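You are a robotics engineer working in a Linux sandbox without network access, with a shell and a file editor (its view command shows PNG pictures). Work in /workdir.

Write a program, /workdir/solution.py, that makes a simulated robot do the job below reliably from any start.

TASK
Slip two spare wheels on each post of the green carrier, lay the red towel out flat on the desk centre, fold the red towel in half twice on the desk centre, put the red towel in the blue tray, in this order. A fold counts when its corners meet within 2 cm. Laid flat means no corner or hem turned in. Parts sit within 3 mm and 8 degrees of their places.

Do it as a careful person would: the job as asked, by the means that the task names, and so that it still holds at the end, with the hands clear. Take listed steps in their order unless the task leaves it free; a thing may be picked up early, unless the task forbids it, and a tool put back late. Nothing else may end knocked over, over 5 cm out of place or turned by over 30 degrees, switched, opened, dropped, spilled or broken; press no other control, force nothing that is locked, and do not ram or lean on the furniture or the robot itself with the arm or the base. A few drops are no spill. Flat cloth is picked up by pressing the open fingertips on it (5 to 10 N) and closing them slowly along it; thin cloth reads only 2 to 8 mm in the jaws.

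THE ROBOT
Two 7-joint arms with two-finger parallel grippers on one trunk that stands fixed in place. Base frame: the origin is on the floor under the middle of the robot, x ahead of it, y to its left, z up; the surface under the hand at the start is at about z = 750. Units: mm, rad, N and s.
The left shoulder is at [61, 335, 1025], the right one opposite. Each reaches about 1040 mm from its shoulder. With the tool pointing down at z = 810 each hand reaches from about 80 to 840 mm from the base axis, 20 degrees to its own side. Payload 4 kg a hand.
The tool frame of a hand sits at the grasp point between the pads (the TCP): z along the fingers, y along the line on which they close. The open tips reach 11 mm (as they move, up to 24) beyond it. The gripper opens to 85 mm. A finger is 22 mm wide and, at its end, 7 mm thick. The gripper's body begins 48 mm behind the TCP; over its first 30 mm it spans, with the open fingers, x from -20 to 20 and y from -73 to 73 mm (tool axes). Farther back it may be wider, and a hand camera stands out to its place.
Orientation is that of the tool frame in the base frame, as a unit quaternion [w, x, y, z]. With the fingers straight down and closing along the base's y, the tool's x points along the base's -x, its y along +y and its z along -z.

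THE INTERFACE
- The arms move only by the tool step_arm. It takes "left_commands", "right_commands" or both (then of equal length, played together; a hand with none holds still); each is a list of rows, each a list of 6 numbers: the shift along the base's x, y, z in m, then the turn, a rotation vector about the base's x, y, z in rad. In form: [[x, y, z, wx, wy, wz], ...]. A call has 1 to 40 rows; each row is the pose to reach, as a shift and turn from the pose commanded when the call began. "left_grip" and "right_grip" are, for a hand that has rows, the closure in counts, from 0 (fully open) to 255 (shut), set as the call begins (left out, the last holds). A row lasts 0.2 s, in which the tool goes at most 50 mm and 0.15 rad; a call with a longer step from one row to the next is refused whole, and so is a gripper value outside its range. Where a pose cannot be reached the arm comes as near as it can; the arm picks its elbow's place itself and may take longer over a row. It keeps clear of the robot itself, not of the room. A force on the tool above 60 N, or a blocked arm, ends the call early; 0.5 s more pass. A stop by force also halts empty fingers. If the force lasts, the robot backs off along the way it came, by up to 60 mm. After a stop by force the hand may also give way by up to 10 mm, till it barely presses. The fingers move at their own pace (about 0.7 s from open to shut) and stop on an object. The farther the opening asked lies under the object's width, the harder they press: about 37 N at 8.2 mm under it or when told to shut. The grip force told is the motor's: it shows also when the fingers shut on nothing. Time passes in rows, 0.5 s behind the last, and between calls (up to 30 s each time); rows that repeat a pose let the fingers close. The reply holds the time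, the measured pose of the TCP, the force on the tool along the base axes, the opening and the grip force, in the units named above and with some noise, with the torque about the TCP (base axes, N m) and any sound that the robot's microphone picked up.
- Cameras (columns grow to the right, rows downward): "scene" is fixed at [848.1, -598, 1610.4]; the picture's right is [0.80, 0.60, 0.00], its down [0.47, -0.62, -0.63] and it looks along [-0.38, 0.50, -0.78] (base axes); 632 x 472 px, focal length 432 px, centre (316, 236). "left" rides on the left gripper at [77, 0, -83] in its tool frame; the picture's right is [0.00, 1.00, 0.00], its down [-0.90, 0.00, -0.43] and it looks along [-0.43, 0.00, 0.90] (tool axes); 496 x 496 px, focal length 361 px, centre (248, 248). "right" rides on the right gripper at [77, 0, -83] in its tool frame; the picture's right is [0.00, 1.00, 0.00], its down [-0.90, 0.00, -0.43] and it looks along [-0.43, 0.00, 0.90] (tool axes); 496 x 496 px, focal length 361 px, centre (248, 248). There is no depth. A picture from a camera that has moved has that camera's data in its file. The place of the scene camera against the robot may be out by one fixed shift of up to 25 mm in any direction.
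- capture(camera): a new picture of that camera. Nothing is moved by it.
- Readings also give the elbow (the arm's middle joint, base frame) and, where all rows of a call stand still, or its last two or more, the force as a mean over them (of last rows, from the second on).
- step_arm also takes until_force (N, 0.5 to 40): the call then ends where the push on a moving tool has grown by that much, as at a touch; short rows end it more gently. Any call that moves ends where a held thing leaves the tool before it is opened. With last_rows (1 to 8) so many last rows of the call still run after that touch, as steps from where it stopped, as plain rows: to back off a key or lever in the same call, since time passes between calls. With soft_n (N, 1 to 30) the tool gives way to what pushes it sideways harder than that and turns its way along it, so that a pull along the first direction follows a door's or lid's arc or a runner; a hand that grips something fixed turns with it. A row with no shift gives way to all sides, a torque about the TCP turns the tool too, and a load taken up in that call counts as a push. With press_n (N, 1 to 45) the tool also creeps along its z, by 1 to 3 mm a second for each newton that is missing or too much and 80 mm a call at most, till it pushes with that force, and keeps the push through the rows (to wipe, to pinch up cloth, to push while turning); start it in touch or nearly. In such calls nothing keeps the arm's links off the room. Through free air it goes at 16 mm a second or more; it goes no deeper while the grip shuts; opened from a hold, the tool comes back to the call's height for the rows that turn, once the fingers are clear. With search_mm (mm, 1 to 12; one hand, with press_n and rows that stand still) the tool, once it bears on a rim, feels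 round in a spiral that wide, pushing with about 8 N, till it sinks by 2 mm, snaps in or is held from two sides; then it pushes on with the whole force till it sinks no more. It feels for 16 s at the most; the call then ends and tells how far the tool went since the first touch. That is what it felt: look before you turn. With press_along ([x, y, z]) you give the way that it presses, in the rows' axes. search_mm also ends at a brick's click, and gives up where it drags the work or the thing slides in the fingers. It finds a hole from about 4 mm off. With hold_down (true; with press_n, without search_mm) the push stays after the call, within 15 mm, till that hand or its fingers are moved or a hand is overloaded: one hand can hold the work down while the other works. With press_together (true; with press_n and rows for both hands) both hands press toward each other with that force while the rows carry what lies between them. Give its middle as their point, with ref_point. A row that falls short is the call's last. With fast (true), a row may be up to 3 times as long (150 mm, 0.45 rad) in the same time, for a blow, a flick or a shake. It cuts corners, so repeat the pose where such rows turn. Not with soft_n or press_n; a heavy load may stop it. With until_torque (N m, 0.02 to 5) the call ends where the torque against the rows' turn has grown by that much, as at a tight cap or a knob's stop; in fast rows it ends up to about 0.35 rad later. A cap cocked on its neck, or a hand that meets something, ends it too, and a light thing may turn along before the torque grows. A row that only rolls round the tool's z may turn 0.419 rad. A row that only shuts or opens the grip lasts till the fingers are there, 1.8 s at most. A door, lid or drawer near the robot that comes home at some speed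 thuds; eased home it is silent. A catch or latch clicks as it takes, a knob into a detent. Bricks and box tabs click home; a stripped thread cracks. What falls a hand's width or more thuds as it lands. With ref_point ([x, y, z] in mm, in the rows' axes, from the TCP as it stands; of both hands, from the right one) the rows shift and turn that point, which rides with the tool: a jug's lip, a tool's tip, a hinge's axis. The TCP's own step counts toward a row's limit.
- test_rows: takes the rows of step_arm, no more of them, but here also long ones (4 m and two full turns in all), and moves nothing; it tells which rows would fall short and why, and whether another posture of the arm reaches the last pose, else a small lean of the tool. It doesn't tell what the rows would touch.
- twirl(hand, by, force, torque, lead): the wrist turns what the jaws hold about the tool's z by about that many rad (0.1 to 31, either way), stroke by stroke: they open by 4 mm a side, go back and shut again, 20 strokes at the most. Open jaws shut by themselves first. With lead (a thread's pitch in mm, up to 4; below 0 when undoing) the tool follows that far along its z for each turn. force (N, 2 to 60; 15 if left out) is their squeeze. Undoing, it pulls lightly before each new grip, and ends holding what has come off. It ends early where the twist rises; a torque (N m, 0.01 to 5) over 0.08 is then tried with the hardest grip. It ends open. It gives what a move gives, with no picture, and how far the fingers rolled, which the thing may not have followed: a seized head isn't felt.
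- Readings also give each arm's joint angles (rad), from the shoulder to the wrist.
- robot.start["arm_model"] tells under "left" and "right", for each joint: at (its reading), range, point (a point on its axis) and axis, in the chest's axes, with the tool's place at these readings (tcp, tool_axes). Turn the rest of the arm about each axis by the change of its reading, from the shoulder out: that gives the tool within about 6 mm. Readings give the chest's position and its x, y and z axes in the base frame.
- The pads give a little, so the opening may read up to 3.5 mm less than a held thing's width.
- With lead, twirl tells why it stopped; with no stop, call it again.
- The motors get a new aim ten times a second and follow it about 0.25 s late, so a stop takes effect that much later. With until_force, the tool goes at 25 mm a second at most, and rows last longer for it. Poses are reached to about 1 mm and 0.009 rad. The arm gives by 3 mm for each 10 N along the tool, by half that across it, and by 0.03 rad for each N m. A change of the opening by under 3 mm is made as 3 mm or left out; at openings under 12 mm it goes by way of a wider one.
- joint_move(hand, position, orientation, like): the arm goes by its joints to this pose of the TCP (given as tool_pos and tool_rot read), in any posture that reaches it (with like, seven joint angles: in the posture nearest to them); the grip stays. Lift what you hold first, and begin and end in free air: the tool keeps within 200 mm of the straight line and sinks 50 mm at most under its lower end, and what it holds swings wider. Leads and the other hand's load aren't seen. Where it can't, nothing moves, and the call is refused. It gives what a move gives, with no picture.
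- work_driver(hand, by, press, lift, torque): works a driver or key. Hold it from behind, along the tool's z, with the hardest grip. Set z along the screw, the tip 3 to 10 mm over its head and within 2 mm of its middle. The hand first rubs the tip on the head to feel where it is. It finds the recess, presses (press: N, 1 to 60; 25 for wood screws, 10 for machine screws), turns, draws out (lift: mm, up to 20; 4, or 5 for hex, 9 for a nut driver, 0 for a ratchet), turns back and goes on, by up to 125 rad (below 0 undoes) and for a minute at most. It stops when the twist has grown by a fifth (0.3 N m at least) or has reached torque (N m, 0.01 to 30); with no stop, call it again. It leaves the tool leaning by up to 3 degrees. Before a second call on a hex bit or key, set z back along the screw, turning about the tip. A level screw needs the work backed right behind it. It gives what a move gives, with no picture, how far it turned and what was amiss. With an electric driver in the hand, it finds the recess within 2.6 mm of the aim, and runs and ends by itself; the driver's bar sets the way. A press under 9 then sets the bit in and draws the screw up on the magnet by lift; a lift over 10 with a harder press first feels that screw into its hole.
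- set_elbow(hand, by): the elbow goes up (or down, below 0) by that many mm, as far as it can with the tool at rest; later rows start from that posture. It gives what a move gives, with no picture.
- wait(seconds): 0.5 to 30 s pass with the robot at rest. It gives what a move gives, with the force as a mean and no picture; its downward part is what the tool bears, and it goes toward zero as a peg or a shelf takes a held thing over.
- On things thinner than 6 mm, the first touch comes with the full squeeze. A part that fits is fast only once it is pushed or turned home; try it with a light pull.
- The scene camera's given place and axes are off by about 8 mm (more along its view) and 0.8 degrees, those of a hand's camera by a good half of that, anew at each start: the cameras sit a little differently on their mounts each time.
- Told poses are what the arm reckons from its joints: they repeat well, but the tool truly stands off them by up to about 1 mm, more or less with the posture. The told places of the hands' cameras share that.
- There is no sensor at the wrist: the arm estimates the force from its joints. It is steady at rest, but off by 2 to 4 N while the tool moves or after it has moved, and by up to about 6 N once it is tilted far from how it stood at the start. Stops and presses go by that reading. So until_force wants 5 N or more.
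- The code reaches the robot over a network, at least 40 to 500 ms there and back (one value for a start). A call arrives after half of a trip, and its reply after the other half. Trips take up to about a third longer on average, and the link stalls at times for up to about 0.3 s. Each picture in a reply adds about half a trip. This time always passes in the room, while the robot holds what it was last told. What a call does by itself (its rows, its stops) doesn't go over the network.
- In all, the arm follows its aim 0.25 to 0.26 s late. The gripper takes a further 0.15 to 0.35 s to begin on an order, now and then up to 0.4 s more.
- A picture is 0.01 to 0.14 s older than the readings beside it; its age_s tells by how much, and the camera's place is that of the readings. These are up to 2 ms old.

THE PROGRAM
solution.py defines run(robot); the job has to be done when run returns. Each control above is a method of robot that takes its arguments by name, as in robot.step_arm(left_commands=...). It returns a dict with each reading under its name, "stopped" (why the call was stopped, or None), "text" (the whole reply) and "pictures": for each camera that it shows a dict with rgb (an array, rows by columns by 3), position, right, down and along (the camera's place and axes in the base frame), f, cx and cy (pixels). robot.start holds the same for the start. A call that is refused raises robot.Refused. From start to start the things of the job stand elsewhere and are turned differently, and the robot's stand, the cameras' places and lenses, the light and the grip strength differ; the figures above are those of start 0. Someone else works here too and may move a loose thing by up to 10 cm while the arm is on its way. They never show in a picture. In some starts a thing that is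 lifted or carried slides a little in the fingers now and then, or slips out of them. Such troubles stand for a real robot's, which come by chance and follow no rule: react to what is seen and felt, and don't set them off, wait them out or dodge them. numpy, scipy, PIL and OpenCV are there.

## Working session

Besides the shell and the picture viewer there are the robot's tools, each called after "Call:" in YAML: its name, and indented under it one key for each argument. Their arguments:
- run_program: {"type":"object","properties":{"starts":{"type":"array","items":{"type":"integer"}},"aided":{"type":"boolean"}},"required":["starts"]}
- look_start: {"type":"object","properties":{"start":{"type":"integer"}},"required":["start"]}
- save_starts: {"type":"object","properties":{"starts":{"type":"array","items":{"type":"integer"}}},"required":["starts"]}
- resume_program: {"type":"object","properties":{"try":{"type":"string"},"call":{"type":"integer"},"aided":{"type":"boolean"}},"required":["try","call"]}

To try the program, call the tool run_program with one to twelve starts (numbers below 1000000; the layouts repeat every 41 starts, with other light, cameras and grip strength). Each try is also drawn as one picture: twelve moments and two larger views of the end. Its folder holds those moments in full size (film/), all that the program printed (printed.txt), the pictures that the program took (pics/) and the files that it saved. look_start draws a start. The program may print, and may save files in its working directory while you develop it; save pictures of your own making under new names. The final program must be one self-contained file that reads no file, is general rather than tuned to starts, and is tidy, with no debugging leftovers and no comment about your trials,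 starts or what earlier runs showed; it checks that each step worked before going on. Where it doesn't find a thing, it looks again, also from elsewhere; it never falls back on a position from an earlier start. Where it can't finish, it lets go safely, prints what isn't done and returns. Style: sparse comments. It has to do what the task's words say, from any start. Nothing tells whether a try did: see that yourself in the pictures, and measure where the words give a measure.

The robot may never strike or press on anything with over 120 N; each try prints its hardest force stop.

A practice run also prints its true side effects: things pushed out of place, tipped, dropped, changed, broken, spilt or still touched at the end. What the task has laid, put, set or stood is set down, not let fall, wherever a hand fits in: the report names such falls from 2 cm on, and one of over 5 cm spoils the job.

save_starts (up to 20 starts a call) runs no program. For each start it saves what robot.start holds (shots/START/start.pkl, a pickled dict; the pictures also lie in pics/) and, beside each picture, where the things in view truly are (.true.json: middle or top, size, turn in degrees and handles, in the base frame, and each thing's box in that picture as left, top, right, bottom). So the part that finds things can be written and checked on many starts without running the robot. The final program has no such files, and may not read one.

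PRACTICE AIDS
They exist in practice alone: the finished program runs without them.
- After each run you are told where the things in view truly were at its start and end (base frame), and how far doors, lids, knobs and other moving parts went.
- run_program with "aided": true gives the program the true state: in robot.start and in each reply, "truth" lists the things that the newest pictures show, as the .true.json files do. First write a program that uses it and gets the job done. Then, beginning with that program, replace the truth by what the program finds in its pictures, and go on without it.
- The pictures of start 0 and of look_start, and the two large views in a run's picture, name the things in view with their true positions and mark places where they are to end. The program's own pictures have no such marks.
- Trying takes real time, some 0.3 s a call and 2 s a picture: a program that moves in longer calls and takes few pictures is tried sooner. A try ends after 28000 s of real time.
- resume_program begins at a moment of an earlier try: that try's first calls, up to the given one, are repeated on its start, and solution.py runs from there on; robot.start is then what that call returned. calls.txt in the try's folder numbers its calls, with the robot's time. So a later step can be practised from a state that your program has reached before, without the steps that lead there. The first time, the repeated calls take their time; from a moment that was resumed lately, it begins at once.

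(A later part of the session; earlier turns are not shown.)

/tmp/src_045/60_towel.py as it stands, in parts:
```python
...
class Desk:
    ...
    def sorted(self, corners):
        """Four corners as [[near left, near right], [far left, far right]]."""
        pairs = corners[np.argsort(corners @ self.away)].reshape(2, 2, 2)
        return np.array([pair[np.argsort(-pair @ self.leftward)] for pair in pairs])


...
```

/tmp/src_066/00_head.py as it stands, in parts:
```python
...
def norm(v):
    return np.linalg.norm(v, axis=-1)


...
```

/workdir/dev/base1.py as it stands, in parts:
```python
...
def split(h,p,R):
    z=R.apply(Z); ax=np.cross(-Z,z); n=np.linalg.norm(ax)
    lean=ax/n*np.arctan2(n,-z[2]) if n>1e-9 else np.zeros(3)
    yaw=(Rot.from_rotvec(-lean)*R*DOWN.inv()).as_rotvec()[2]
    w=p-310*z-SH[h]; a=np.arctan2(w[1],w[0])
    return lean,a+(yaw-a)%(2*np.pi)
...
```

Call:
run_program:
  starts: [169,190,103,104,105,106,107,109,110,111,112,113]
  aided: false

```text
start 169: the program ran to its end; ended at 386 s after 261 calls; force stops 0; side effects: none; picture: runs/066_start169/film.png
truly, at the start (base frame, mm): green wheel carrier middle [301.0, -746.0, 789.0], turned -135.0 degrees; white-rimmed spare wheel middle [182.0, -586.0, 766.0], turned -162.0 degrees; white-rimmed spare wheel middle [163.0, -667.0, 768.0], turned -135.0 degrees; white-rimmed spare wheel middle [305.0, -629.0, 767.0], turned 136.0 degrees; white-rimmed spare wheel middle [218.0, -723.0, 768.0], turned -135.0 degrees; red towel middle [459.0, -464.0, 769.0], its own corners [[468.0, -439.0, 753.0], [350.0, -452.0, 753.0], [481.0, -593.0, 753.0], [544.0, -352.0, 753.0]], 29% lying open; desk centre top [513.0, -498.0, 750.0], turned -135.0 degrees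; pit tray top [708.0, -215.0, 754.0], turned -135.0 degrees; small plywood board middle [248.0, -693.0, 753.0], turned -135.0 degrees; wheel nut middle [283.0, -870.0, 780.0], turned -115.0 degrees; wheel nut middle [251.0, -902.0, 780.0], turned -165.0 degrees; hub carrier middle [286.0, -871.0, 766.0], turned -115.0 degrees
truly, at the end (base frame, mm): green wheel carrier middle [301.0, -746.0, 789.0], turned -135.0 degrees; white-rimmed spare wheel middle [329.0, -717.0, 802.0], turned -154.0 degrees; white-rimmed spare wheel middle [272.0, -774.0, 802.0], turned -104.0 degrees; white-rimmed spare wheel middle [329.0, -717.0, 778.0], turned 131.0 degrees; white-rimmed spare wheel middle [272.0, -774.0, 778.0], turned -131.0 degrees; red towel middle [716.0, -216.0, 770.0], its own corners [[762.0, -314.0, 770.0], [748.0, -309.0, 775.0], [765.0, -282.0, 760.0], [755.0, -309.0, 757.0]], 24% lying open; desk centre top [513.0, -498.0, 750.0], turned -135.0 degrees; pit tray top [708.0, -215.0, 754.0], turned -135.0 degrees; small plywood board middle [248.0, -693.0, 753.0], turned -135.0 degrees
truly, parts that move: shock absorber rod slides from 0 (shut) to 11 (open) mm: -0 at the start, -0 to -0 on the way, -0 at the end; tester knob turns from 0 (shut) to 135 (open) degrees: 45 at the start, 45 to 45 on the way, 45 at the end; right suspension arm turns from 0 (shut) to 22 (open) degrees: -0 at the start, -0 to -0 on the way, -0 at the end; crown gear turns from 0 (shut) to 360 (open) degrees: -0 at the start, -0 to -0 on the way, -0 at the end; left suspension arm turns from 0 (shut) to 22 (open) degrees: -0 at the start, -0 to -0 on the way, -0 at the end

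start 190: the program ran to its end; ended at 4063 s after 1651 calls; force stops 0; side effects: none; picture: runs/066_start190/film.png
truly, at the start (base frame, mm): green wheel carrier middle [294.0, -819.0, 788.0], turned 48.0 degrees; white-rimmed spare wheel middle [251.0, -588.0, 766.0], turned -116.0 degrees; white-rimmed spare wheel middle [177.0, -688.0, 768.0], turned -50.0 degrees; white-rimmed spare wheel middle [369.0, -697.0, 768.0], turned 180.0 degrees; white-rimmed spare wheel middle [253.0, -758.0, 768.0], turned -135.0 degrees; red towel middle [493.0, -527.0, 768.0], its own corners [[509.0, -500.0, 753.0], [394.0, -458.0, 756.0], [484.0, -667.0, 754.0], [632.0, -461.0, 753.0]], 33% lying open; desk centre top [548.0, -534.0, 750.0], turned -135.0 degrees; pit tray top [716.0, -279.0, 754.0], turned -142.0 degrees; small plywood board middle [283.0, -728.0, 753.0], turned -135.0 degrees; wheel nut middle [318.0, -905.0, 780.0], turned -115.0 degrees; wheel nut middle [286.0, -937.0, 780.0], turned -165.0 degrees; hub carrier middle [321.0, -906.0, 766.0], turned -115.0 degrees; hub carrier middle [287.0, -940.0, 766.0], turned -165.0 degrees; model shock absorber middle [249.0, -977.0, 757.0], turned -135.0 degrees; shock absorber rod middle [267.0, -995.0, 757.0], slid to -0.0 (shut 0.0, open 11.0); model shock absorber middle [224.0, -1002.0, 757.0], turned -135.0 degrees
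truly, at the end (base frame, mm): green wheel carrier middle [294.0, -819.0, 788.0], turned 48.0 degrees; white-rimmed spare wheel middle [320.0, -790.0, 802.0], turned -123.0 degrees; white-rimmed spare wheel middle [267.0, -849.0, 800.0], turned -46.0 degrees; white-rimmed spare wheel middle [267.0, -849.0, 776.0], turned 162.0 degrees; white-rimmed spare wheel middle [320.0, -789.0, 778.0], turned -129.0 degrees; red towel middle [525.0, -558.0, 753.0], its own corners [[484.0, -320.0, 761.0], [287.0, -511.0, 753.0], [564.0, -794.0, 753.0], [756.0, -596.0, 753.0]], 99% lying open; desk centre top [548.0, -534.0, 750.0], turned -135.0 degrees; pit tray top [716.0, -279.0, 754.0], turned -142.0 degrees; small plywood board middle [283.0, -728.0, 753.0], turned -135.0 degrees
truly, parts that move: shock absorber rod slides from 0 (shut) to 11 (open) mm: -0 at the start, -0 to -0 on the way, -0 at the end; tester knob turns from 0 (shut) to 135 (open) degrees: 45 at the start, 45 to 45 on the way, 45 at the end; right suspension arm turns from 0 (shut) to 22 (open) degrees: -0 at the start, -0 to -0 on the way, -0 at the end; crown gear turns from 0 (shut) to 360 (open) degrees: -0 at the start, -0 to -0 on the way, -0 at the end
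Not done: towel laid flat, folded twice and put in the tray (the towel does not lie flat)

start 103: the program ran to its end; ended at 821 s after 471 calls; force stops 0; side effects: none; picture: runs/066_start103/film.png
truly, at the start (base frame, mm): green wheel carrier middle [654.0, -297.0, 788.0], turned -102.0 degrees; white-rimmed spare wheel middle [482.0, -291.0, 768.0], turned 9.0 degrees; white-rimmed spare wheel middle [486.0, -364.0, 768.0], turned -97.0 degrees; white-rimmed spare wheel middle [568.0, -303.0, 768.0], turned 5.0 degrees; white-rimmed spare wheel middle [563.0, -374.0, 768.0], turned -97.0 degrees; red towel middle [675.0, -42.0, 768.0], its own corners [[652.0, -18.0, 753.0], [592.0, -127.0, 755.0], [809.0, -86.0, 753.0], [621.0, 95.0, 753.0]], 31% lying open; desk centre top [615.0, -40.0, 750.0], turned -90.0 degrees; pit tray top [555.0, 278.0, 754.0], turned -96.0 degrees; small plywood board middle [568.0, -332.0, 753.0], turned -97.0 degrees; blue tray middle [555.0, 278.0, 765.0], turned -96.0 degrees
truly, at the end (base frame, mm): green wheel carrier middle [654.0, -296.0, 788.0], turned -101.0 degrees; white-rimmed spare wheel middle [646.0, -335.0, 802.0], turned -26.0 degrees; white-rimmed spare wheel middle [661.0, -257.0, 800.0], turned -86.0 degrees; white-rimmed spare wheel middle [661.0, -257.0, 776.0], turned -69.0 degrees; white-rimmed spare wheel middle [646.0, -336.0, 778.0], turned -53.0 degrees; red towel middle [558.0, 275.0, 769.0], its own corners [[653.0, 318.0, 757.0], [653.0, 320.0, 776.0], [660.0, 323.0, 769.0], [652.0, 326.0, 763.0]], 25% lying open; desk centre top [615.0, -40.0, 750.0], turned -90.0 degrees; pit tray top [555.0, 278.0, 754.0], turned -96.0 degrees; small plywood board middle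 [568.0, -332.0, 753.0], turned -97.0 degrees; blue tray middle [555.0, 278.0, 765.0], turned -96.0 degrees; instruction sheet middle [535.0, 700.0, 750.0], its own corners [[423.0, 762.0, 750.0], [438.0, 615.0, 750.0], [647.0, 637.0, 750.0], [632.0, 784.0, 750.0]], 100% lying open; hub carrier middle [718.0, -464.0, 766.0], turned -70.0 degrees; parts scale tare button middle [729.0, 545.0, 769.0], slid to -0.0 (shut 0.0, open 2.0)
truly, parts that move: parts scale tare button slides from 0 (shut) to 2 (open) mm: -0 at the start, -0 to -0 on the way, -0 at the end; tester switch slides from 0 (shut) to 10 (open) mm: 0 at the start, 0 to 0 on the way, 0 at the end; right suspension arm turns from 0 (shut) to 22 (open) degrees: -0 at the start, -0 to -0 on the way, -0 at the end; pinion shaft turns from 0 (shut) to 360 (open) degrees: -0 at the start, -0 to -0 on the way, -0 at the end; crown gear turns from 0 (shut) to 360 (open) degrees: -0 at the start, -0 to -0 on the way, -0 at the end

start 104: the program ran to its end; ended at 482 s after 269 calls; force stops 0; side effects: none; picture: runs/066_start104/film.png
truly, at the start (base frame, mm): green wheel carrier middle [627.0, -230.0, 789.0], turned -79.0 degrees; white-rimmed spare wheel middle [469.0, -217.0, 768.0], turned -79.0 degrees; white-rimmed spare wheel middle [485.0, -299.0, 768.0], turned -79.0 degrees; white-rimmed spare wheel middle [546.0, -202.0, 768.0], turned -79.0 degrees; white-rimmed spare wheel middle [562.0, -285.0, 768.0], turned -79.0 degrees; red towel middle [573.0, 74.0, 770.0], its own corners [[566.0, 115.0, 753.0], [469.0, 41.0, 757.0], [680.0, -7.0, 753.0], [563.0, 213.0, 774.0]], 29% lying open; desk centre top [615.0, 60.0, 750.0], turned -90.0 degrees; pit tray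 top [562.0, 346.0, 754.0], turned -89.0 degrees; small plywood board middle [554.0, -243.0, 753.0], turned -79.0 degrees; wheel nut middle [715.0, -365.0, 780.0], turned -70.0 degrees; wheel nut middle [715.0, -410.0, 780.0], turned -120.0 degrees; hub carrier middle [718.0, -364.0, 766.0], turned -70.0 degrees; hub carrier middle [717.0, -412.0, 766.0], turned -120.0 degrees; model shock absorber middle [717.0, -465.0, 757.0], turned -90.0 degrees; drive shaft middle [778.0, -290.0, 753.0], turned -94.0 degrees; blue tray middle [562.0, 346.0, 765.0], turned -89.0 degrees
truly, at the end (base frame, mm): green wheel carrier middle [628.0, -229.0, 789.0], turned -79.0 degrees; white-rimmed spare wheel middle [621.0, -190.0, 778.0], turned -81.0 degrees; white-rimmed spare wheel middle [636.0, -269.0, 778.0], turned -77.0 degrees; white-rimmed spare wheel middle [636.0, -269.0, 802.0], turned -42.0 degrees; white-rimmed spare wheel middle [621.0, -190.0, 802.0], turned -70.0 degrees; red towel middle [561.0, 351.0, 768.0], its own corners [[648.0, 414.0, 757.0], [653.0, 404.0, 775.0], [656.0, 414.0, 769.0], [650.0, 413.0, 763.0]], 24% lying open; desk centre top [615.0, 60.0, 750.0], turned -90.0 degrees; pit tray top [562.0, 346.0, 754.0], turned -89.0 degrees; blue tray middle [562.0, 346.0, 765.0], turned -89.0 degrees; small plywood board middle [554.0, -243.0, 753.0], turned -79.0 degrees; model shock absorber middle [717.0, -465.0, 757.0], turned -90.0 degrees; model shock absorber middle [717.0, -500.0, 757.0], turned -90.0 degrees; hub carrier middle [717.0, -412.0, 766.0], turned -120.0 degrees; hub carrier middle [718.0, -364.0, 766.0], turned -70.0 degrees; shock absorber rod middle [742.0, -465.0, 757.0], slid to -0.0 (shut 0.0, open 11.0)
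truly, parts that move: shock absorber rod slides from 0 (shut) to 11 (open) mm: -0 at the start, -0 to -0 on the way, -0 at the end; right suspension arm turns from 0 (shut) to 22 (open) degrees: -0 at the start, -0 to -0 on the way, -0 at the end; parts scale tare button slides from 0 (shut) to 2 (open) mm: -0 at the start, -0 to -0 on the way, -0 at the end

start 105: the program ran to its end; ended at 723 s after 429 calls; force stops 0; side effects: none; picture: runs/066_start105/film.png
truly, at the start (base frame, mm): green wheel carrier middle [631.0, -349.0, 787.0], turned 45.0 degrees; white-rimmed spare wheel middle [412.0, -274.0, 766.0], turned 106.0 degrees; white-rimmed spare wheel middle [434.0, -351.0, 768.0], turned 68.0 degrees; white-rimmed spare wheel middle [515.0, -323.0, 768.0], turned -90.0 degrees; white-rimmed spare wheel middle [515.0, -407.0, 768.0], turned -90.0 degrees; red towel middle [553.0, 34.0, 768.0], its own corners [[533.0, 58.0, 753.0], [464.0, -45.0, 756.0], [685.0, -19.0, 753.0], [510.0, 155.0, 791.0]], 30% lying open; desk centre top [565.0, -40.0, 750.0], turned -90.0 degrees; pit tray top [502.0, 247.0, 754.0], turned -83.0 degrees; small plywood board middle [515.0, -365.0, 753.0], turned -90.0 degrees; blue tray middle [502.0, 247.0, 765.0], turned -83.0 degrees; hub carrier middle [668.0, -464.0, 766.0], turned -70.0 degrees; hub carrier middle [667.0, -511.0, 766.0], turned -120.0 degrees
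truly, at the end (base frame, mm): green wheel carrier middle [631.0, -349.0, 787.0], turned 45.0 degrees; white-rimmed spare wheel middle [659.0, -321.0, 798.0], turned 96.0 degrees; white-rimmed spare wheel middle [603.0, -378.0, 802.0], turned 66.0 degrees; white-rimmed spare wheel middle [602.0, -377.0, 778.0], turned -115.0 degrees; white-rimmed spare wheel middle [658.0, -321.0, 774.0], turned -40.0 degrees; red towel middle [506.0, 250.0, 768.0], its own corners [[594.0, 306.0, 773.0], [585.0, 320.0, 757.0], [592.0, 317.0, 762.0], [594.0, 322.0, 768.0]], 25% lying open; desk centre top [565.0, -40.0, 750.0], turned -90.0 degrees; pit tray top [502.0, 248.0, 754.0], turned -83.0 degrees; small plywood board middle [515.0, -365.0, 753.0], turned -90.0 degrees; instruction sheet middle [485.0, 700.0, 750.0], its own corners [[373.0, 763.0, 750.0], [388.0, 615.0, 750.0], [597.0, 637.0, 750.0], [582.0, 785.0, 750.0]], 100% lying open; hub carrier middle [668.0, -464.0, 766.0], turned -70.0 degrees; blue tray middle [502.0, 248.0, 765.0], turned -83.0 degrees; 3 mm silver hex key middle [712.0, 359.0, 751.0], turned -10.0 degrees
truly, parts that move: shock absorber rod slides from 0 (shut) to 11 (open) mm: -0 at the start, -0 to -0 on the way, -0 at the end; parts scale tare button slides from 0 (shut) to 2 (open) mm: -0 at the start, -0 to -0 on the way, -0 at the end; right suspension arm turns from 0 (shut) to 22 (open) degrees: -0 at the start, -0 to -0 on the way, -0 at the end

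start 106: the program ran to its end; ended at 1699 s after 767 calls; force stops 0; side effects: none; picture: runs/066_start106/film.png
truly, at the start (base frame, mm): green wheel carrier middle [785.0, -337.0, 787.0], turned 30.0 degrees; white-rimmed spare wheel middle [587.0, -373.0, 768.0], turned -90.0 degrees; white-rimmed spare wheel middle [597.0, -468.0, 768.0], turned 103.0 degrees; white-rimmed spare wheel middle [652.0, -369.0, 768.0], turned 86.0 degrees; white-rimmed spare wheel middle [665.0, -457.0, 768.0], turned -90.0 degrees; red towel middle [652.0, -96.0, 770.0], its own corners [[644.0, -59.0, 753.0], [544.0, -140.0, 760.0], [740.0, -139.0, 753.0], [661.0, 50.0, 753.0]], 27% lying open; desk centre top [715.0, -90.0, 750.0], turned -90.0 degrees; pit tray top [654.0, 215.0, 754.0], turned -91.0 degrees; small plywood board middle [665.0, -415.0, 753.0], turned -90.0 degrees
truly, at the end (base frame, mm): green wheel carrier middle [786.0, -337.0, 786.0], turned 30.0 degrees; white-rimmed spare wheel middle [751.0, -357.0, 801.0], turned -88.0 degrees; white-rimmed spare wheel middle [821.0, -317.0, 797.0], turned 119.0 degrees; white-rimmed spare wheel middle [751.0, -357.0, 777.0], turned 88.0 degrees; white-rimmed spare wheel middle [821.0, -318.0, 773.0], turned -76.0 degrees; red towel middle [661.0, 211.0, 768.0], its own corners [[754.0, 253.0, 774.0], [756.0, 262.0, 758.0], [758.0, 266.0, 764.0], [758.0, 267.0, 772.0]], 25% lying open; desk centre top [715.0, -90.0, 750.0], turned -90.0 degrees; pit tray top [654.0, 215.0, 754.0], turned -91.0 degrees; small plywood board middle [665.0, -415.0, 753.0], turned -90.0 degrees; instruction sheet middle [635.0, 650.0, 750.0], its own corners [[523.0, 712.0, 750.0], [538.0, 565.0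, 750.0], [747.0, 587.0, 750.0], [732.0, 734.0, 750.0]], 100% lying open
truly, parts that move: tester switch slides from 0 (shut) to 10 (open) mm: 0 at the start, 0 to 0 on the way, 0 at the end; shock absorber rod slides from 0 (shut) to 11 (open) mm: -0 at the start, -0 to -0 on the way, -0 at the end; right suspension arm turns from 0 (shut) to 22 (open) degrees: -0 at the start, -0 to -0 on the way, -0 at the end; pinion shaft turns from 0 (shut) to 360 (open) degrees: -0 at the start, -0 to -0 on the way, -0 at the end; crown gear turns from 0 (shut) to 360 (open) degrees: -0 at the start, -0 to -0 on the way, -0 at the end; parts scale tare button slides from 0 (shut) to 2 (open) mm: -0 at the start, -0 to -0 on the way, -0 at the end

start 107: the program ran to its end; ended at 1135 s after 578 calls; force stops 0; side effects: none; picture: runs/066_start107/film.png
truly, at the start (base frame, mm): green wheel carrier middle [697.0, -248.0, 789.0], turned -93.0 degrees; white-rimmed spare wheel middle [524.0, -196.0, 768.0], turned 164.0 degrees; white-rimmed spare wheel middle [542.0, -282.0, 768.0], turned -93.0 degrees; white-rimmed spare wheel middle [624.0, -202.0, 768.0], turned -93.0 degrees; white-rimmed spare wheel middle [605.0, -334.0, 766.0], turned -97.0 degrees; red towel middle [676.0, 103.0, 771.0], its own corners [[672.0, 114.0, 753.0], [604.0, 12.0, 760.0], [767.0, 94.0, 753.0], [577.0, 206.0, 757.0]], 27% lying open; desk centre top [665.0, 60.0, 750.0], turned -90.0 degrees; pit tray top [607.0, 399.0, 754.0], turned -95.0 degrees; blue tray middle [607.0, 399.0, 765.0], turned -95.0 degrees; small plywood board middle [622.0, -244.0, 753.0], turned -93.0 degrees
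truly, at the end (base frame, mm): green wheel carrier middle [697.0, -248.0, 789.0], turned -93.0 degrees; white-rimmed spare wheel middle [700.0, -207.0, 802.0], turned 158.0 degrees; white-rimmed spare wheel middle [700.0, -208.0, 778.0], turned -88.0 degrees; white-rimmed spare wheel middle [696.0, -288.0, 802.0], turned -102.0 degrees; white-rimmed spare wheel middle [695.0, -287.0, 778.0], turned -92.0 degrees; red towel middle [611.0, 395.0, 770.0], its own corners [[703.0, 448.0, 757.0], [709.0, 429.0, 774.0], [713.0, 442.0, 769.0], [710.0, 440.0, 763.0]], 24% lying open; desk centre top [665.0, 60.0, 750.0], turned -90.0 degrees; pit tray top [607.0, 399.0, 754.0], turned -95.0 degrees; blue tray middle [607.0, 399.0, 765.0], turned -95.0 degrees; small plywood board middle [622.0, -244.0, 753.0], turned -93.0 degrees
truly, parts that move: shock absorber rod slides from 0 (shut) to 11 (open) mm: -0 at the start, -0 to -0 on the way, -0 at the end; right suspension arm turns from 0 (shut) to 22 (open) degrees: -0 at the start, -0 to -0 on the way, -0 at the end; crown gear turns from 0 (shut) to 360 (open) degrees: -0 at the start, -0 to -0 on the way, -0 at the end; parts scale tare button slides from 0 (shut) to 2 (open) mm: -0 at the start, -0 to -0 on the way, -0 at the end

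start 109: the program ran to its end; ended at 1858 s after 926 calls; force stops 0; side effects: none; picture: runs/066_start109/film.png
truly, at the start (base frame, mm): green wheel carrier middle [736.0, -272.0, 789.0], turned -92.0 degrees; white-rimmed spare wheel middle [552.0, -177.0, 766.0], turned -112.0 degrees; white-rimmed spare wheel middle [566.0, -313.0, 768.0], turned -121.0 degrees; white-rimmed spare wheel middle [662.0, -190.0, 768.0], turned 142.0 degrees; white-rimmed spare wheel middle [659.0, -311.0, 768.0], turned -92.0 degrees; red towel middle [697.0, 73.0, 769.0], its own corners [[681.0, 117.0, 753.0], [606.0, 4.0, 753.0], [801.0, -6.0, 753.0], [685.0, 216.0, 753.0]], 29% lying open; desk centre top [715.0, 60.0, 750.0], turned -90.0 degrees; pit tray top [646.0, 381.0, 754.0], turned -92.0 degrees; small plywood board middle [661.0, -269.0, 753.0], turned -92.0 degrees; blue tray middle [646.0, 381.0, 765.0], turned -92.0 degrees
truly, at the end (base frame, mm): green wheel carrier middle [736.0, -272.0, 789.0], turned -92.0 degrees; white-rimmed spare wheel middle [738.0, -232.0, 802.0], turned -122.0 degrees; white-rimmed spare wheel middle [734.0, -312.0, 802.0], turned -121.0 degrees; white-rimmed spare wheel middle [738.0, -231.0, 778.0], turned 137.0 degrees; white-rimmed spare wheel middle [734.0, -312.0, 778.0], turned -93.0 degrees; red towel middle [649.0, 373.0, 767.0], its own corners [[740.0, 413.0, 773.0], [734.0, 427.0, 757.0], [741.0, 425.0, 762.0], [743.0, 429.0, 768.0]], 26% lying open; desk centre top [715.0, 60.0, 750.0], turned -90.0 degrees; pit tray top [646.0, 381.0, 754.0], turned -92.0 degrees; blue tray middle [646.0, 381.0, 765.0], turned -92.0 degrees
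truly, parts that move: shock absorber rod slides from 0 (shut) to 11 (open) mm: -0 at the start, -0 to -0 on the way, -0 at the end; parts scale tare button slides from 0 (shut) to 2 (open) mm: -0 at the start, -0 to -0 on the way, -0 at the end

start 110: the program ran to its end; ended at 498 s after 299 calls; force stops 0; side effects: none; picture: runs/066_start110/film.png
truly, at the start (base frame, mm): green wheel carrier middle [601.0, -385.0, 789.0], turned -89.0 degrees; white-rimmed spare wheel middle [411.0, -388.0, 767.0], turned 115.0 degrees; white-rimmed spare wheel middle [425.0, -477.0, 766.0], turned 128.0 degrees; white-rimmed spare wheel middle [525.0, -344.0, 768.0], turned -89.0 degrees; white-rimmed spare wheel middle [527.0, -428.0, 768.0], turned -89.0 degrees; red towel middle [568.0, -112.0, 772.0], its own corners [[572.0, -92.0, 753.0], [467.0, -153.0, 759.0], [642.0, -171.0, 767.0], [528.0, 20.0, 753.0]], 25% lying open; desk centre top [565.0, -90.0, 750.0], turned -90.0 degrees; pit tray top [497.0, 285.0, 754.0], turned -93.0 degrees; small plywood board middle [526.0, -386.0, 753.0], turned -89.0 degrees; blue tray middle [497.0, 285.0, 765.0], turned -93.0 degrees; wheel nut middle [665.0, -560.0, 780.0], turned -120.0 degrees; hub carrier middle [668.0, -514.0, 766.0], turned -70.0 degrees; hub carrier middle [667.0, -561.0, 766.0], turned -120.0 degrees; drive shaft middle [728.0, -440.0, 753.0], turned -94.0 degrees
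truly, at the end (base frame, mm): green wheel carrier middle [601.0, -385.0, 789.0], turned -89.0 degrees; white-rimmed spare wheel middle [602.0, -425.0, 802.0], turned 114.0 degrees; white-rimmed spare wheel middle [600.0, -345.0, 802.0], turned 148.0 degrees; white-rimmed spare wheel middle [602.0, -425.0, 778.0], turned -97.0 degrees; white-rimmed spare wheel middle [600.0, -345.0, 778.0], turned -78.0 degrees; red towel middle [495.0, 282.0, 768.0], its own corners [[593.0, 336.0, 768.0], [591.0, 333.0, 762.0], [587.0, 330.0, 757.0], [587.0, 332.0, 778.0]], 24% lying open; desk centre top [565.0, -90.0, 750.0], turned -90.0 degrees; pit tray top [497.0, 285.0, 754.0], turned -93.0 degrees; small plywood board middle [526.0, -386.0, 753.0], turned -89.0 degrees; blue tray middle [497.0, 285.0, 765.0], turned -93.0 degrees; parts scale tare button middle [679.0, 495.0, 769.0], slid to -0.0 (shut 0.0, open 2.0); hub carrier middle [668.0, -514.0, 766.0], turned -70.0 degrees; hub carrier middle [667.0, -561.0, 766.0], turned -120.0 degrees; model shock absorber middle [667.0, -615.0, 757.0], turned -90.0 degrees; model shock absorber middle [667.0, -650.0, 757.0], turned -90.0 degrees; drive shaft middle [728.0, -440.0, 753.0], turned -94.0 degrees
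truly, parts that move: tester knob turns from 0 (shut) to 135 (open) degrees: 45 at the start, 45 to 45 on the way, 45 at the end; shock absorber rod slides from 0 (shut) to 11 (open) mm: -0 at the start, -0 to -0 on the way, -0 at the end; right suspension arm turns from 0 (shut) to 22 (open) degrees: -0 at the start, -0 to -0 on the way, -0 at the end; parts scale tare button slides from 0 (shut) to 2 (open) mm: -0 at the start, -0 to -0 on the way, -0 at the end

start 111: the program ran to its end; ended at 400 s after 261 calls; force stops 0; side effects: none; picture: runs/066_start111/film.png
truly, at the start (base frame, mm): green wheel carrier middle [725.0, -370.0, 786.0], turned -99.0 degrees; white-rimmed spare wheel middle [530.0, -364.0, 768.0], turned -89.0 degrees; white-rimmed spare wheel middle [500.0, -484.0, 767.0], turned -26.0 degrees; white-rimmed spare wheel middle [608.0, -362.0, 768.0], turned -89.0 degrees; white-rimmed spare wheel middle [612.0, -462.0, 768.0], turned -166.0 degrees; red towel middle [598.0, -48.0, 775.0], its own corners [[601.0, -25.0, 752.0], [511.0, -121.0, 753.0], [688.0, -95.0, 753.0], [540.0, 55.0, 764.0]], 23% lying open; desk centre top [665.0, -90.0, 750.0], turned -90.0 degrees; pit tray top [610.0, 263.0, 754.0], turned -89.0 degrees; small plywood board middle [609.0, -404.0, 753.0], turned -89.0 degrees; blue tray middle [610.0, 263.0, 765.0], turned -89.0 degrees
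truly, at the end (base frame, mm): green wheel carrier middle [725.0, -370.0, 786.0], turned -99.0 degrees; white-rimmed spare wheel middle [720.0, -409.0, 800.0], turned -91.0 degrees; white-rimmed spare wheel middle [733.0, -330.0, 799.0], turned -6.0 degrees; white-rimmed spare wheel middle [717.0, -409.0, 776.0], turned -93.0 degrees; white-rimmed spare wheel middle [731.0, -330.0, 775.0], turned -152.0 degrees; red towel middle [616.0, 257.0, 766.0], its own corners [[708.0, 317.0, 757.0], [706.0, 308.0, 780.0], [710.0, 322.0, 771.0], [707.0, 320.0, 765.0]], 26% lying open; desk centre top [665.0, -90.0, 750.0], turned -90.0 degrees; pit tray top [610.0, 263.0, 754.0], turned -89.0 degrees; small plywood board middle [609.0, -404.0, 753.0], turned -89.0 degrees; blue tray middle [610.0, 263.0, 765.0], turned -89.0 degrees
truly, parts that move: shock absorber rod slides from 0 (shut) to 11 (open) mm: -0 at the start, -0 to -0 on the way, -0 at the end; tester switch slides from 0 (shut) to 10 (open) mm: 0 at the start, 0 to 0 on the way, 0 at the end; tester knob turns from 0 (shut) to 135 (open) degrees: 45 at the start, 45 to 45 on the way, 45 at the end; right suspension arm turns from 0 (shut) to 22 (open) degrees: -0 at the start, -0 to -0 on the way, -0 at the end; parts scale tare button slides from 0 (shut) to 2 (open) mm: -0 at the start, -0 to -0 on the way, -0 at the end

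start 112: the program ran to its end; ended at 1655 s after 875 calls; force stops 0; side effects: none; picture: runs/066_start112/film.png
truly, at the start (base frame, mm): green wheel carrier middle [640.0, -315.0, 789.0], turned -90.0 degrees; white-rimmed spare wheel middle [463.0, -256.0, 768.0], turned -162.0 degrees; white-rimmed spare wheel middle [464.0, -374.0, 768.0], turned 20.0 degrees; white-rimmed spare wheel middle [565.0, -273.0, 768.0], turned -90.0 degrees; white-rimmed spare wheel middle [538.0, -402.0, 767.0], turned 104.0 degrees; red towel middle [600.0, -12.0, 773.0], its own corners [[597.0, -2.0, 752.0], [526.0, -96.0, 759.0], [682.0, -17.0, 771.0], [510.0, 89.0, 755.0]], 26% lying open; desk centre top [615.0, 10.0, 750.0], turned -90.0 degrees; pit tray top [548.0, 281.0, 754.0], turned -85.0 degrees; small plywood board middle [565.0, -315.0, 753.0], turned -90.0 degrees; wheel nut middle [715.0, -415.0, 780.0], turned -70.0 degrees; wheel nut middle [715.0, -460.0, 780.0], turned -120.0 degrees; blue tray middle [548.0, 281.0, 765.0], turned -85.0 degrees; hub carrier middle [718.0, -414.0, 766.0], turned -70.0 degrees; hub carrier middle [717.0, -462.0, 766.0], turned -120.0 degrees; model shock absorber middle [717.0, -515.0, 757.0], turned -90.0 degrees; model shock absorber middle [716.0, -550.0, 757.0], turned -90.0 degrees
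truly, at the end (base frame, mm): green wheel carrier middle [640.0, -315.0, 789.0], turned -90.0 degrees; white-rimmed spare wheel middle [640.0, -275.0, 802.0], turned -168.0 degrees; white-rimmed spare wheel middle [640.0, -355.0, 778.0], turned 26.0 degrees; white-rimmed spare wheel middle [640.0, -355.0, 802.0], turned -105.0 degrees; white-rimmed spare wheel middle [640.0, -275.0, 778.0], turned 143.0 degrees; red towel middle [547.0, 278.0, 766.0], its own corners [[633.0, 350.0, 763.0], [633.0, 350.0, 773.0], [636.0, 335.0, 774.0], [630.0, 349.0, 757.0]], 26% lying open; desk centre top [615.0, 10.0, 750.0], turned -90.0 degrees; pit tray top [548.0, 281.0, 754.0], turned -85.0 degrees; small plywood board middle [565.0, -315.0, 753.0], turned -90.0 degrees; blue tray middle [548.0, 281.0, 765.0], turned -85.0 degrees; hub carrier middle [717.0, -462.0, 766.0], turned -120.0 degrees; model shock absorber middle [717.0, -515.0, 757.0], turned -90.0 degrees; hub carrier middle [718.0, -414.0, 766.0], turned -70.0 degrees; model shock absorber middle [716.0, -550.0, 757.0], turned -90.0 degrees
truly, parts that move: shock absorber rod slides from 0 (shut) to 11 (open) mm: -0 at the start, -0 to -0 on the way, -0 at the end; tester switch slides from 0 (shut) to 10 (open) mm: 0 at the start, 0 to 0 on the way, 0 at the end; right suspension arm turns from 0 (shut) to 22 (open) degrees: -0 at the start, -0 to -0 on the way, -0 at the end; parts scale tare button slides from 0 (shut) to 2 (open) mm: -0 at the start, -0 to -0 on the way, -0 at the end

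start 113: the program ran to its end; ended at 752 s after 389 calls; force stops 0; side effects: none; picture: runs/066_start113/film.png
truly, at the start (base frame, mm): green wheel carrier middle [590.0, -365.0, 789.0], turned -90.0 degrees; white-rimmed spare wheel middle [437.0, -323.0, 768.0], turned -90.0 degrees; white-rimmed spare wheel middle [418.0, -427.0, 768.0], turned -66.0 degrees; white-rimmed spare wheel middle [515.0, -323.0, 768.0], turned -90.0 degrees; white-rimmed spare wheel middle [515.0, -407.0, 768.0], turned -90.0 degrees; red towel middle [526.0, -52.0, 770.0], its own corners [[518.0, -32.0, 753.0], [444.0, -127.0, 756.0], [652.0, -109.0, 753.0], [488.0, 92.0, 753.0]], 29% lying open; desk centre top [565.0, -40.0, 750.0], turned -90.0 degrees; pit tray top [510.0, 287.0, 754.0], turned -91.0 degrees; small plywood board middle [515.0, -365.0, 753.0], turned -90.0 degrees; wheel nut middle [665.0, -465.0, 780.0], turned -70.0 degrees; hub carrier middle [668.0, -464.0, 766.0], turned -70.0 degrees
truly, at the end (base frame, mm): green wheel carrier middle [590.0, -365.0, 789.0], turned -90.0 degrees; white-rimmed spare wheel middle [590.0, -405.0, 802.0], turned -99.0 degrees; white-rimmed spare wheel middle [590.0, -324.0, 802.0], turned -51.0 degrees; white-rimmed spare wheel middle [590.0, -404.0, 778.0], turned -99.0 degrees; white-rimmed spare wheel middle [590.0, -325.0, 778.0], turned -80.0 degrees; red towel middle [507.0, 289.0, 769.0], its own corners [[606.0, 333.0, 768.0], [598.0, 345.0, 763.0], [597.0, 342.0, 757.0], [598.0, 340.0, 775.0]], 24% lying open; desk centre top [565.0, -40.0, 750.0], turned -90.0 degrees; pit tray top [510.0, 287.0, 754.0], turned -91.0 degrees; small plywood board middle [515.0, -365.0, 753.0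], turned -90.0 degrees; blue tray middle [510.0, 287.0, 765.0], turned -91.0 degrees; hub carrier middle [668.0, -464.0, 766.0], turned -70.0 degrees; hub carrier middle [667.0, -512.0, 766.0], turned -120.0 degrees; model shock absorber middle [666.0, -565.0, 757.0], turned -90.0 degrees; model shock absorber middle [666.0, -600.0, 757.0], turned -90.0 degrees; shock absorber rod middle [692.0, -565.0, 757.0], slid to -0.0 (shut 0.0, open 11.0); shock absorber rod middle [692.0, -600.0, 757.0], slid to -0.0 (shut 0.0, open 11.0)
truly, parts that move: shock absorber rod slides from 0 (shut) to 11 (open) mm: -0 at the start, -0 to -0 on the way, -0 at the end; right suspension arm turns from 0 (shut) to 22 (open) degrees: -0 at the start, -0 to -0 on the way, -0 at the end; parts scale tare button slides from 0 (shut) to 2 (open) mm: -0 at the start, -0 to -0 on the way, -0 at the end
```

```bash
cd /workdir; cat > /tmp/g.py <<'EOF'
import numpy as np, itertools
C={169:[[762,-314,770],[748,-309,775],[765,-282,760],[755,-309,757]],
103:[[653,318,757],[653,320,776],[660,323,769],[652,326,763]],
104:[[648,414,757],[653,404,775],[656,414,769],[650,413,763]],
105:[[594,306,773],[585,320,757],[592,317,762],[594,322,768]],
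106:[[754,253,774],[756,262,758],[758,266,764],[758,267,772]],
107:[[703,448,757],[709,429,774],[713,442,769],[710,440,763]],
109:[[740,413,773],[734,427,757],[741,425,762],[743,429,768]],
110:[[593,336,768],[591,333,762],[587,330,757],[587,332,778]],
111:[[708,317,757],[706,308,780],[710,322,771],[707,320,765]],
112:[[633,350,763],[633,350,773],[636,335,774],[630,349,757]],
113:[[606,333,768],[598,345,763],[597,342,757],[598,340,775]]}
for s,c in C.items():
    c=np.array(c,float); d=c[:,None]-c
    print(s,'xy %.1f'%np.linalg.norm(d[...,:2],axis=-1).max(),'3d %.1f'%np.linalg.norm(d,axis=-1).max())
EOF
python /tmp/g.py; for s in 169 190 103 104 105 106 107 109 110 111 112 113; do echo "$s: $(cat runs/066_start$s/printed.txt | head -3)"; done; ls runs/066_start169 runs/066_start169/film; ls runs/066_start169/pics | tail -12; tail -5 runs/066_start169/calls.txt | cut -c1-200
```

```text
169 xy 32.1 3d 35.3
103 xy 8.6 3d 19.1
104 xy 11.2 3d 21.2
105 xy 16.6 3d 23.1
106 xy 14.6 3d 18.5
107 xy 19.9 3d 26.2
109 xy 16.3 3d 22.1
110 xy 8.5 3d 21.1
111 xy 14.6 3d 24.8
112 xy 15.3 3d 22.8
113 xy 14.4 3d 18.1
169: 
190: Not done: towel laid flat, folded twice and put in the tray (the towel does not lie flat)
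103: 
104: 
105: 
106: 
107: 
109: 
110: 
111: 
112: 
113: 
runs/066_start169:
calls.txt
film
film.png
pics
printed.txt
solution.py

runs/066_start169/film:
00_0s.png
01_30s.png
02_48s.png
03_71s.png
04_94s.png
05_113s.png
06_142s.png
07_168s.png
08_216s.png
09_270s.png
10_326s.png
11_386s.png
260_right.json
260_right.png
262_right.json
262_right.png
265_right.json
265_right.png
293_right.json
293_right.png
295_right.json
295_right.png
297_right.json
297_right.png
257 376.6 s capture
258 382.2 s step_arm
259 382.3 s capture
260 383.1 s step_arm
261 386.0 s step_arm
```

View /workdir/runs/066_start169/film.png

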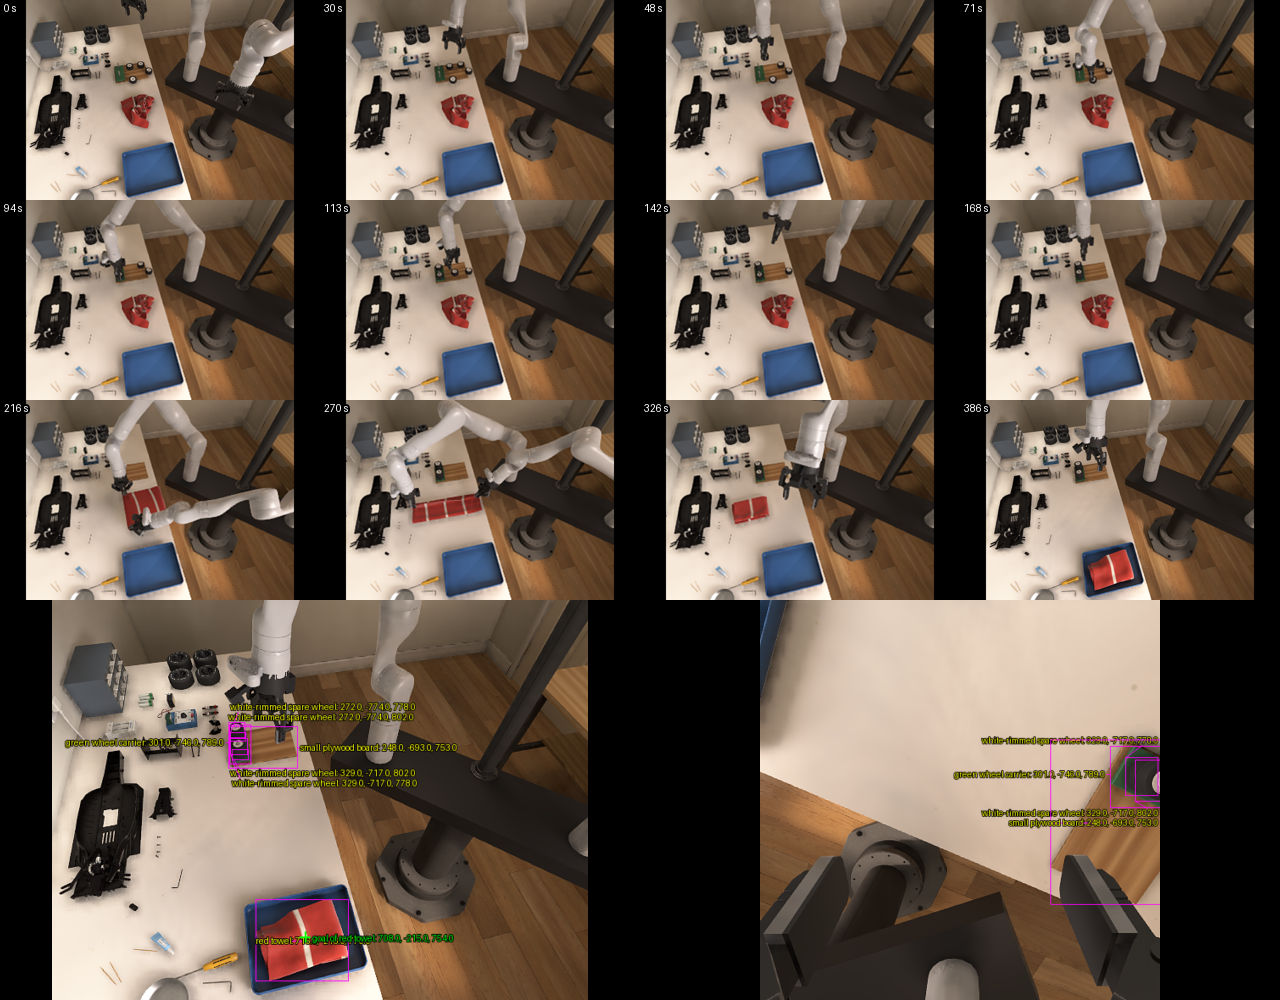

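```bash
cd /workdir; python - <<'EOF'
from PIL import Image, ImageDraw
import glob
S=[103,104,105,106,107,109,110,111,112,113]
ims=[]
for s in S:
    f=sorted(glob.glob(f'runs/066_start{s}/film/*.png'))[-1]
    im=Image.open(f).convert('RGB'); print(s,f,im.size)
    im=im.resize((474,354)); ImageDraw.Draw(im).text((4,4),str(s),fill=(255,255,0)); ims.append(im)
sheet=Image.new('RGB',(474*4,354*3))
for k,im in enumerate(ims): sheet.paste(im,(474*(k%4),354*(k//4)))
sheet.save('/tmp/ends.png')
EOF
for s in 169 190 103 104 105 106 107 109 110 111 112 113; do echo "$s $(grep -vcE 's (step_arm|capture|joint_move)$' runs/066_start$s/calls.txt)"; done; grep -vE 's (step_arm|capture|joint_move)$' runs/066_start109/calls.txt | head
```

```text
103 runs/066_start103/film/11_821s.png (640, 400)
104 runs/066_start104/film/11_482s.png (640, 400)
105 runs/066_start105/film/11_723s.png (640, 400)
106 runs/066_start106/film/11_1699s.png (640, 400)
107 runs/066_start107/film/11_1135s.png (640, 400)
109 runs/066_start109/film/11_1858s.png (640, 400)
110 runs/066_start110/film/11_498s.png (640, 400)
111 runs/066_start111/film/11_400s.png (640, 400)
112 runs/066_start112/film/11_1655s.png (640, 400)
113 runs/066_start113/film/11_752s.png (640, 400)
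169 0
190 0
103 0
104 0
105 0
106 0
107 0
109 0
110 0
111 0
112 0
113 0
```

View /tmp/ends.png

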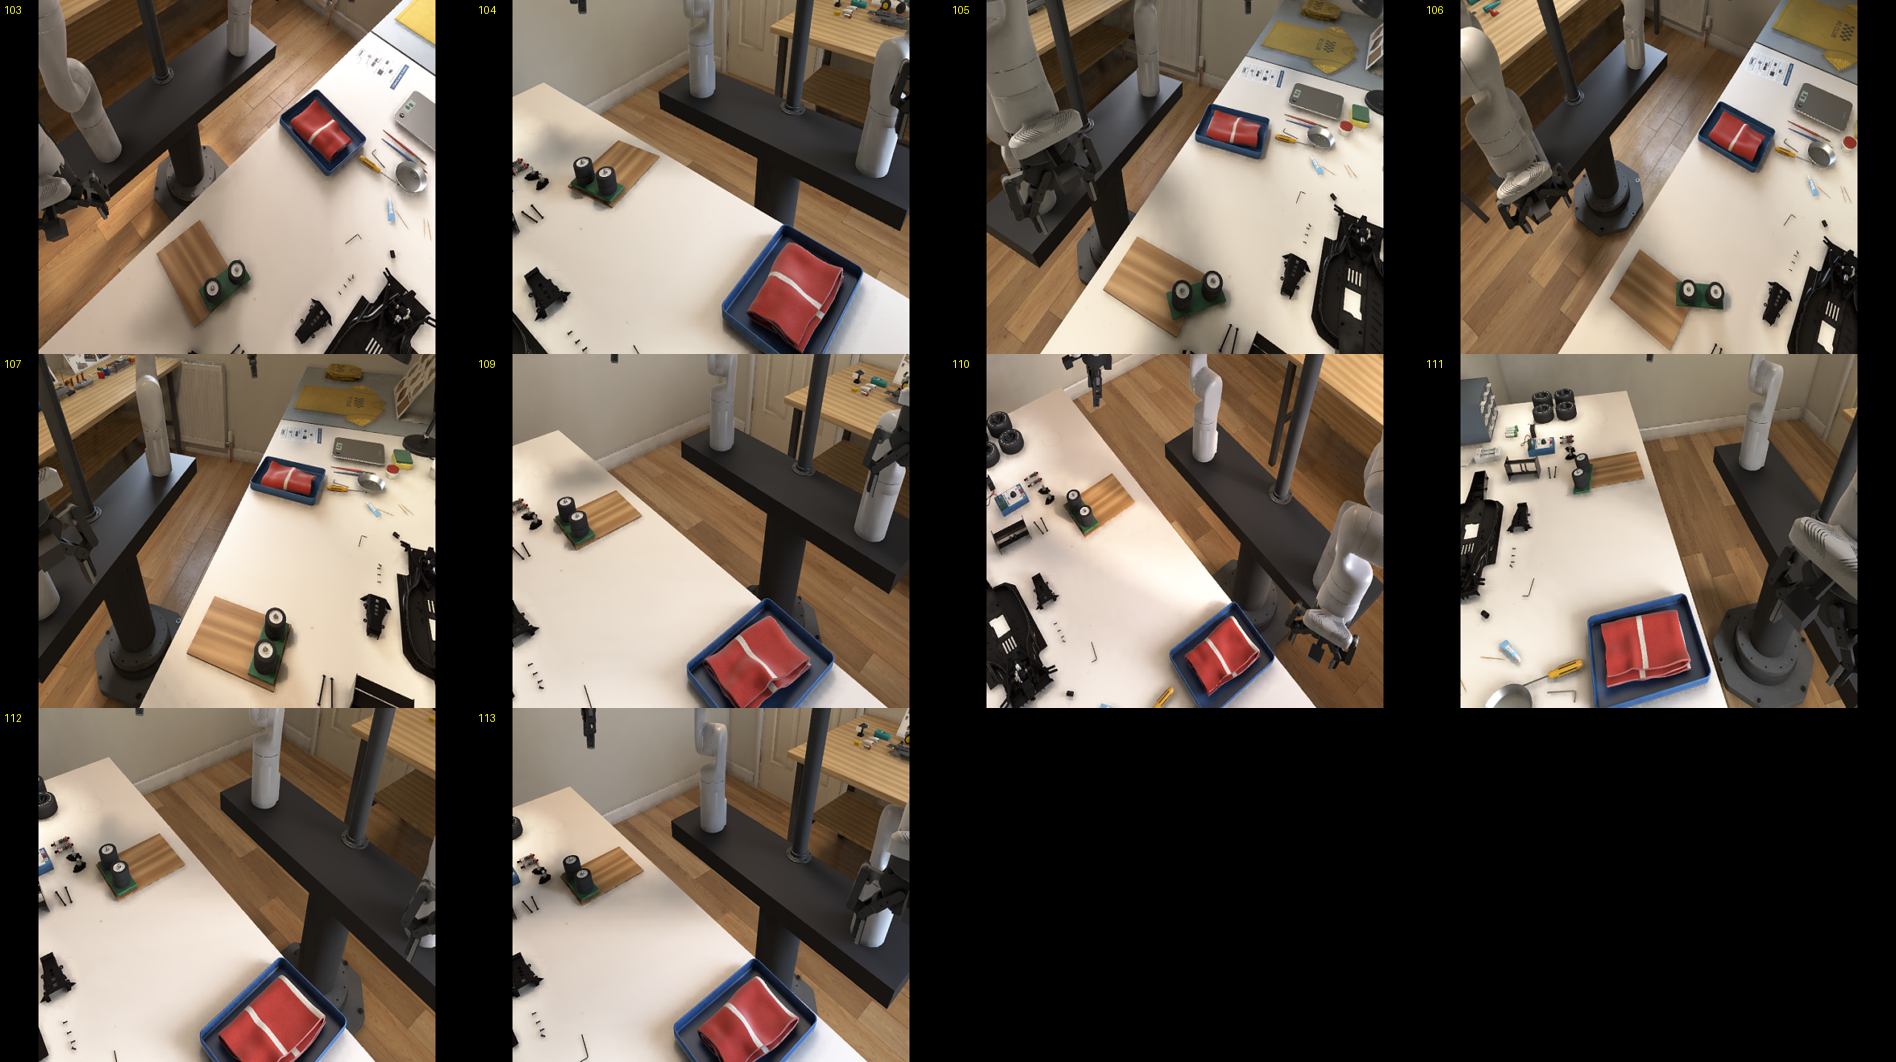

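View /workdir/runs/066_start190/film.png

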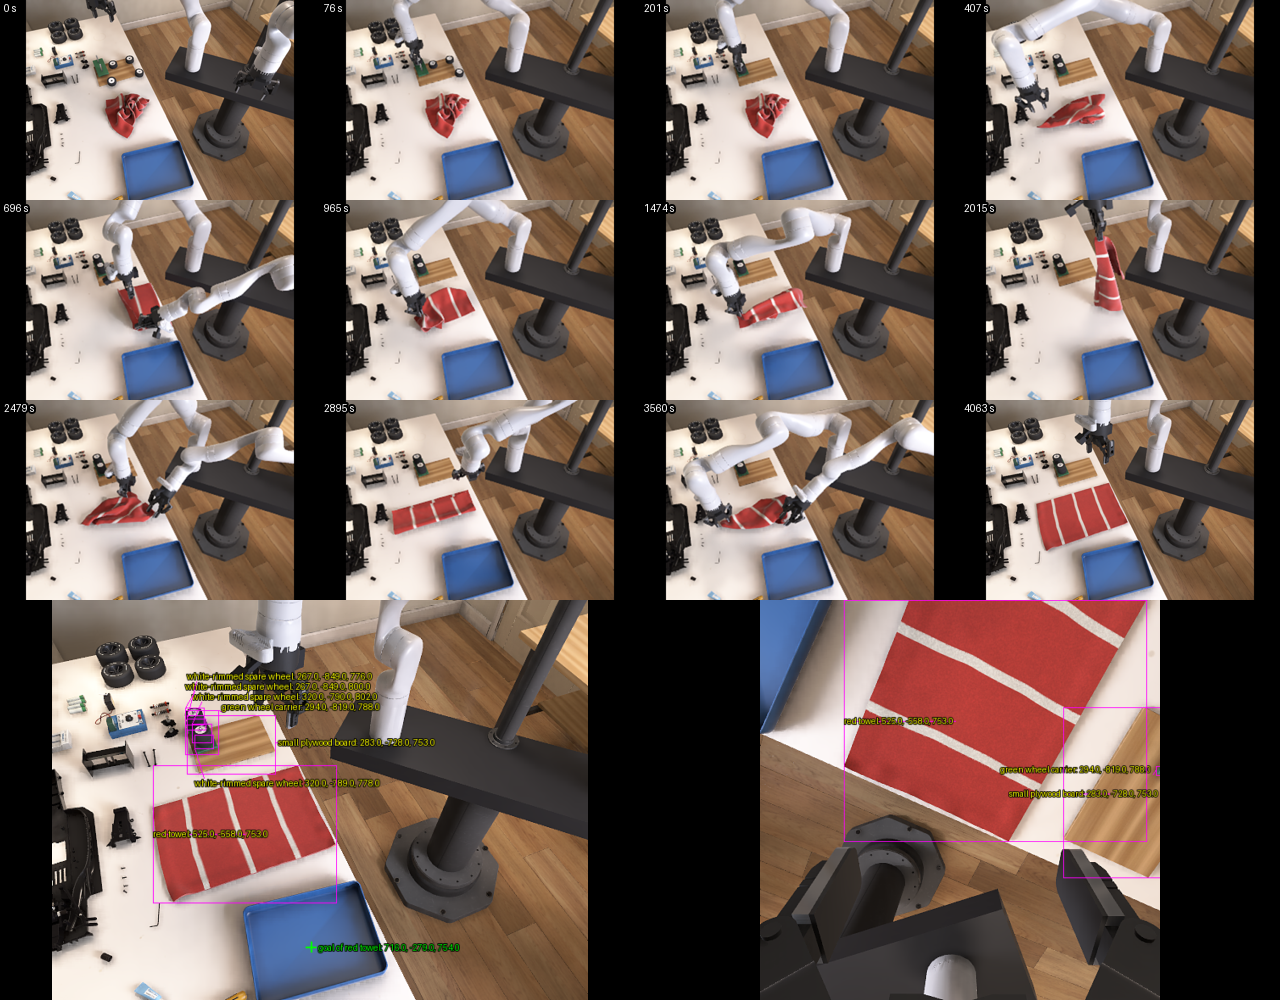

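```bash
cd /workdir; ls runs/066_start169/pics/*.png | tail -22 | xargs -n1 basename | tr '\n' ' '; python - <<'EOF'
from PIL import Image, ImageDraw
import glob
F=sorted(glob.glob('runs/066_start169/pics/*.png'))[-15:]
sheet=Image.new('RGB',(380*5,380*3))
for k,f in enumerate(F):
    im=Image.open(f).convert('RGB').resize((380,380)); ImageDraw.Draw(im).text((4,4),f.split('/')[-1],fill=(255,255,0)); sheet.paste(im,(380*(k%5),380*(k//5)))
sheet.save('/tmp/a.png')
EOF
ls runs/066_start190/pics/*.png | wc -l
```

```text
171_right.png 173_right.png 177_right.png 179_right.png 199_right.png 212_right.png 214_left.png 225_right.png 226_left.png 232_right.png 234_right.png 237_right.png 250_right.png 252_right.png 254_right.png 256_right.png 260_right.png 262_right.png 265_right.png 293_right.png 295_right.png 297_right.png 168
```

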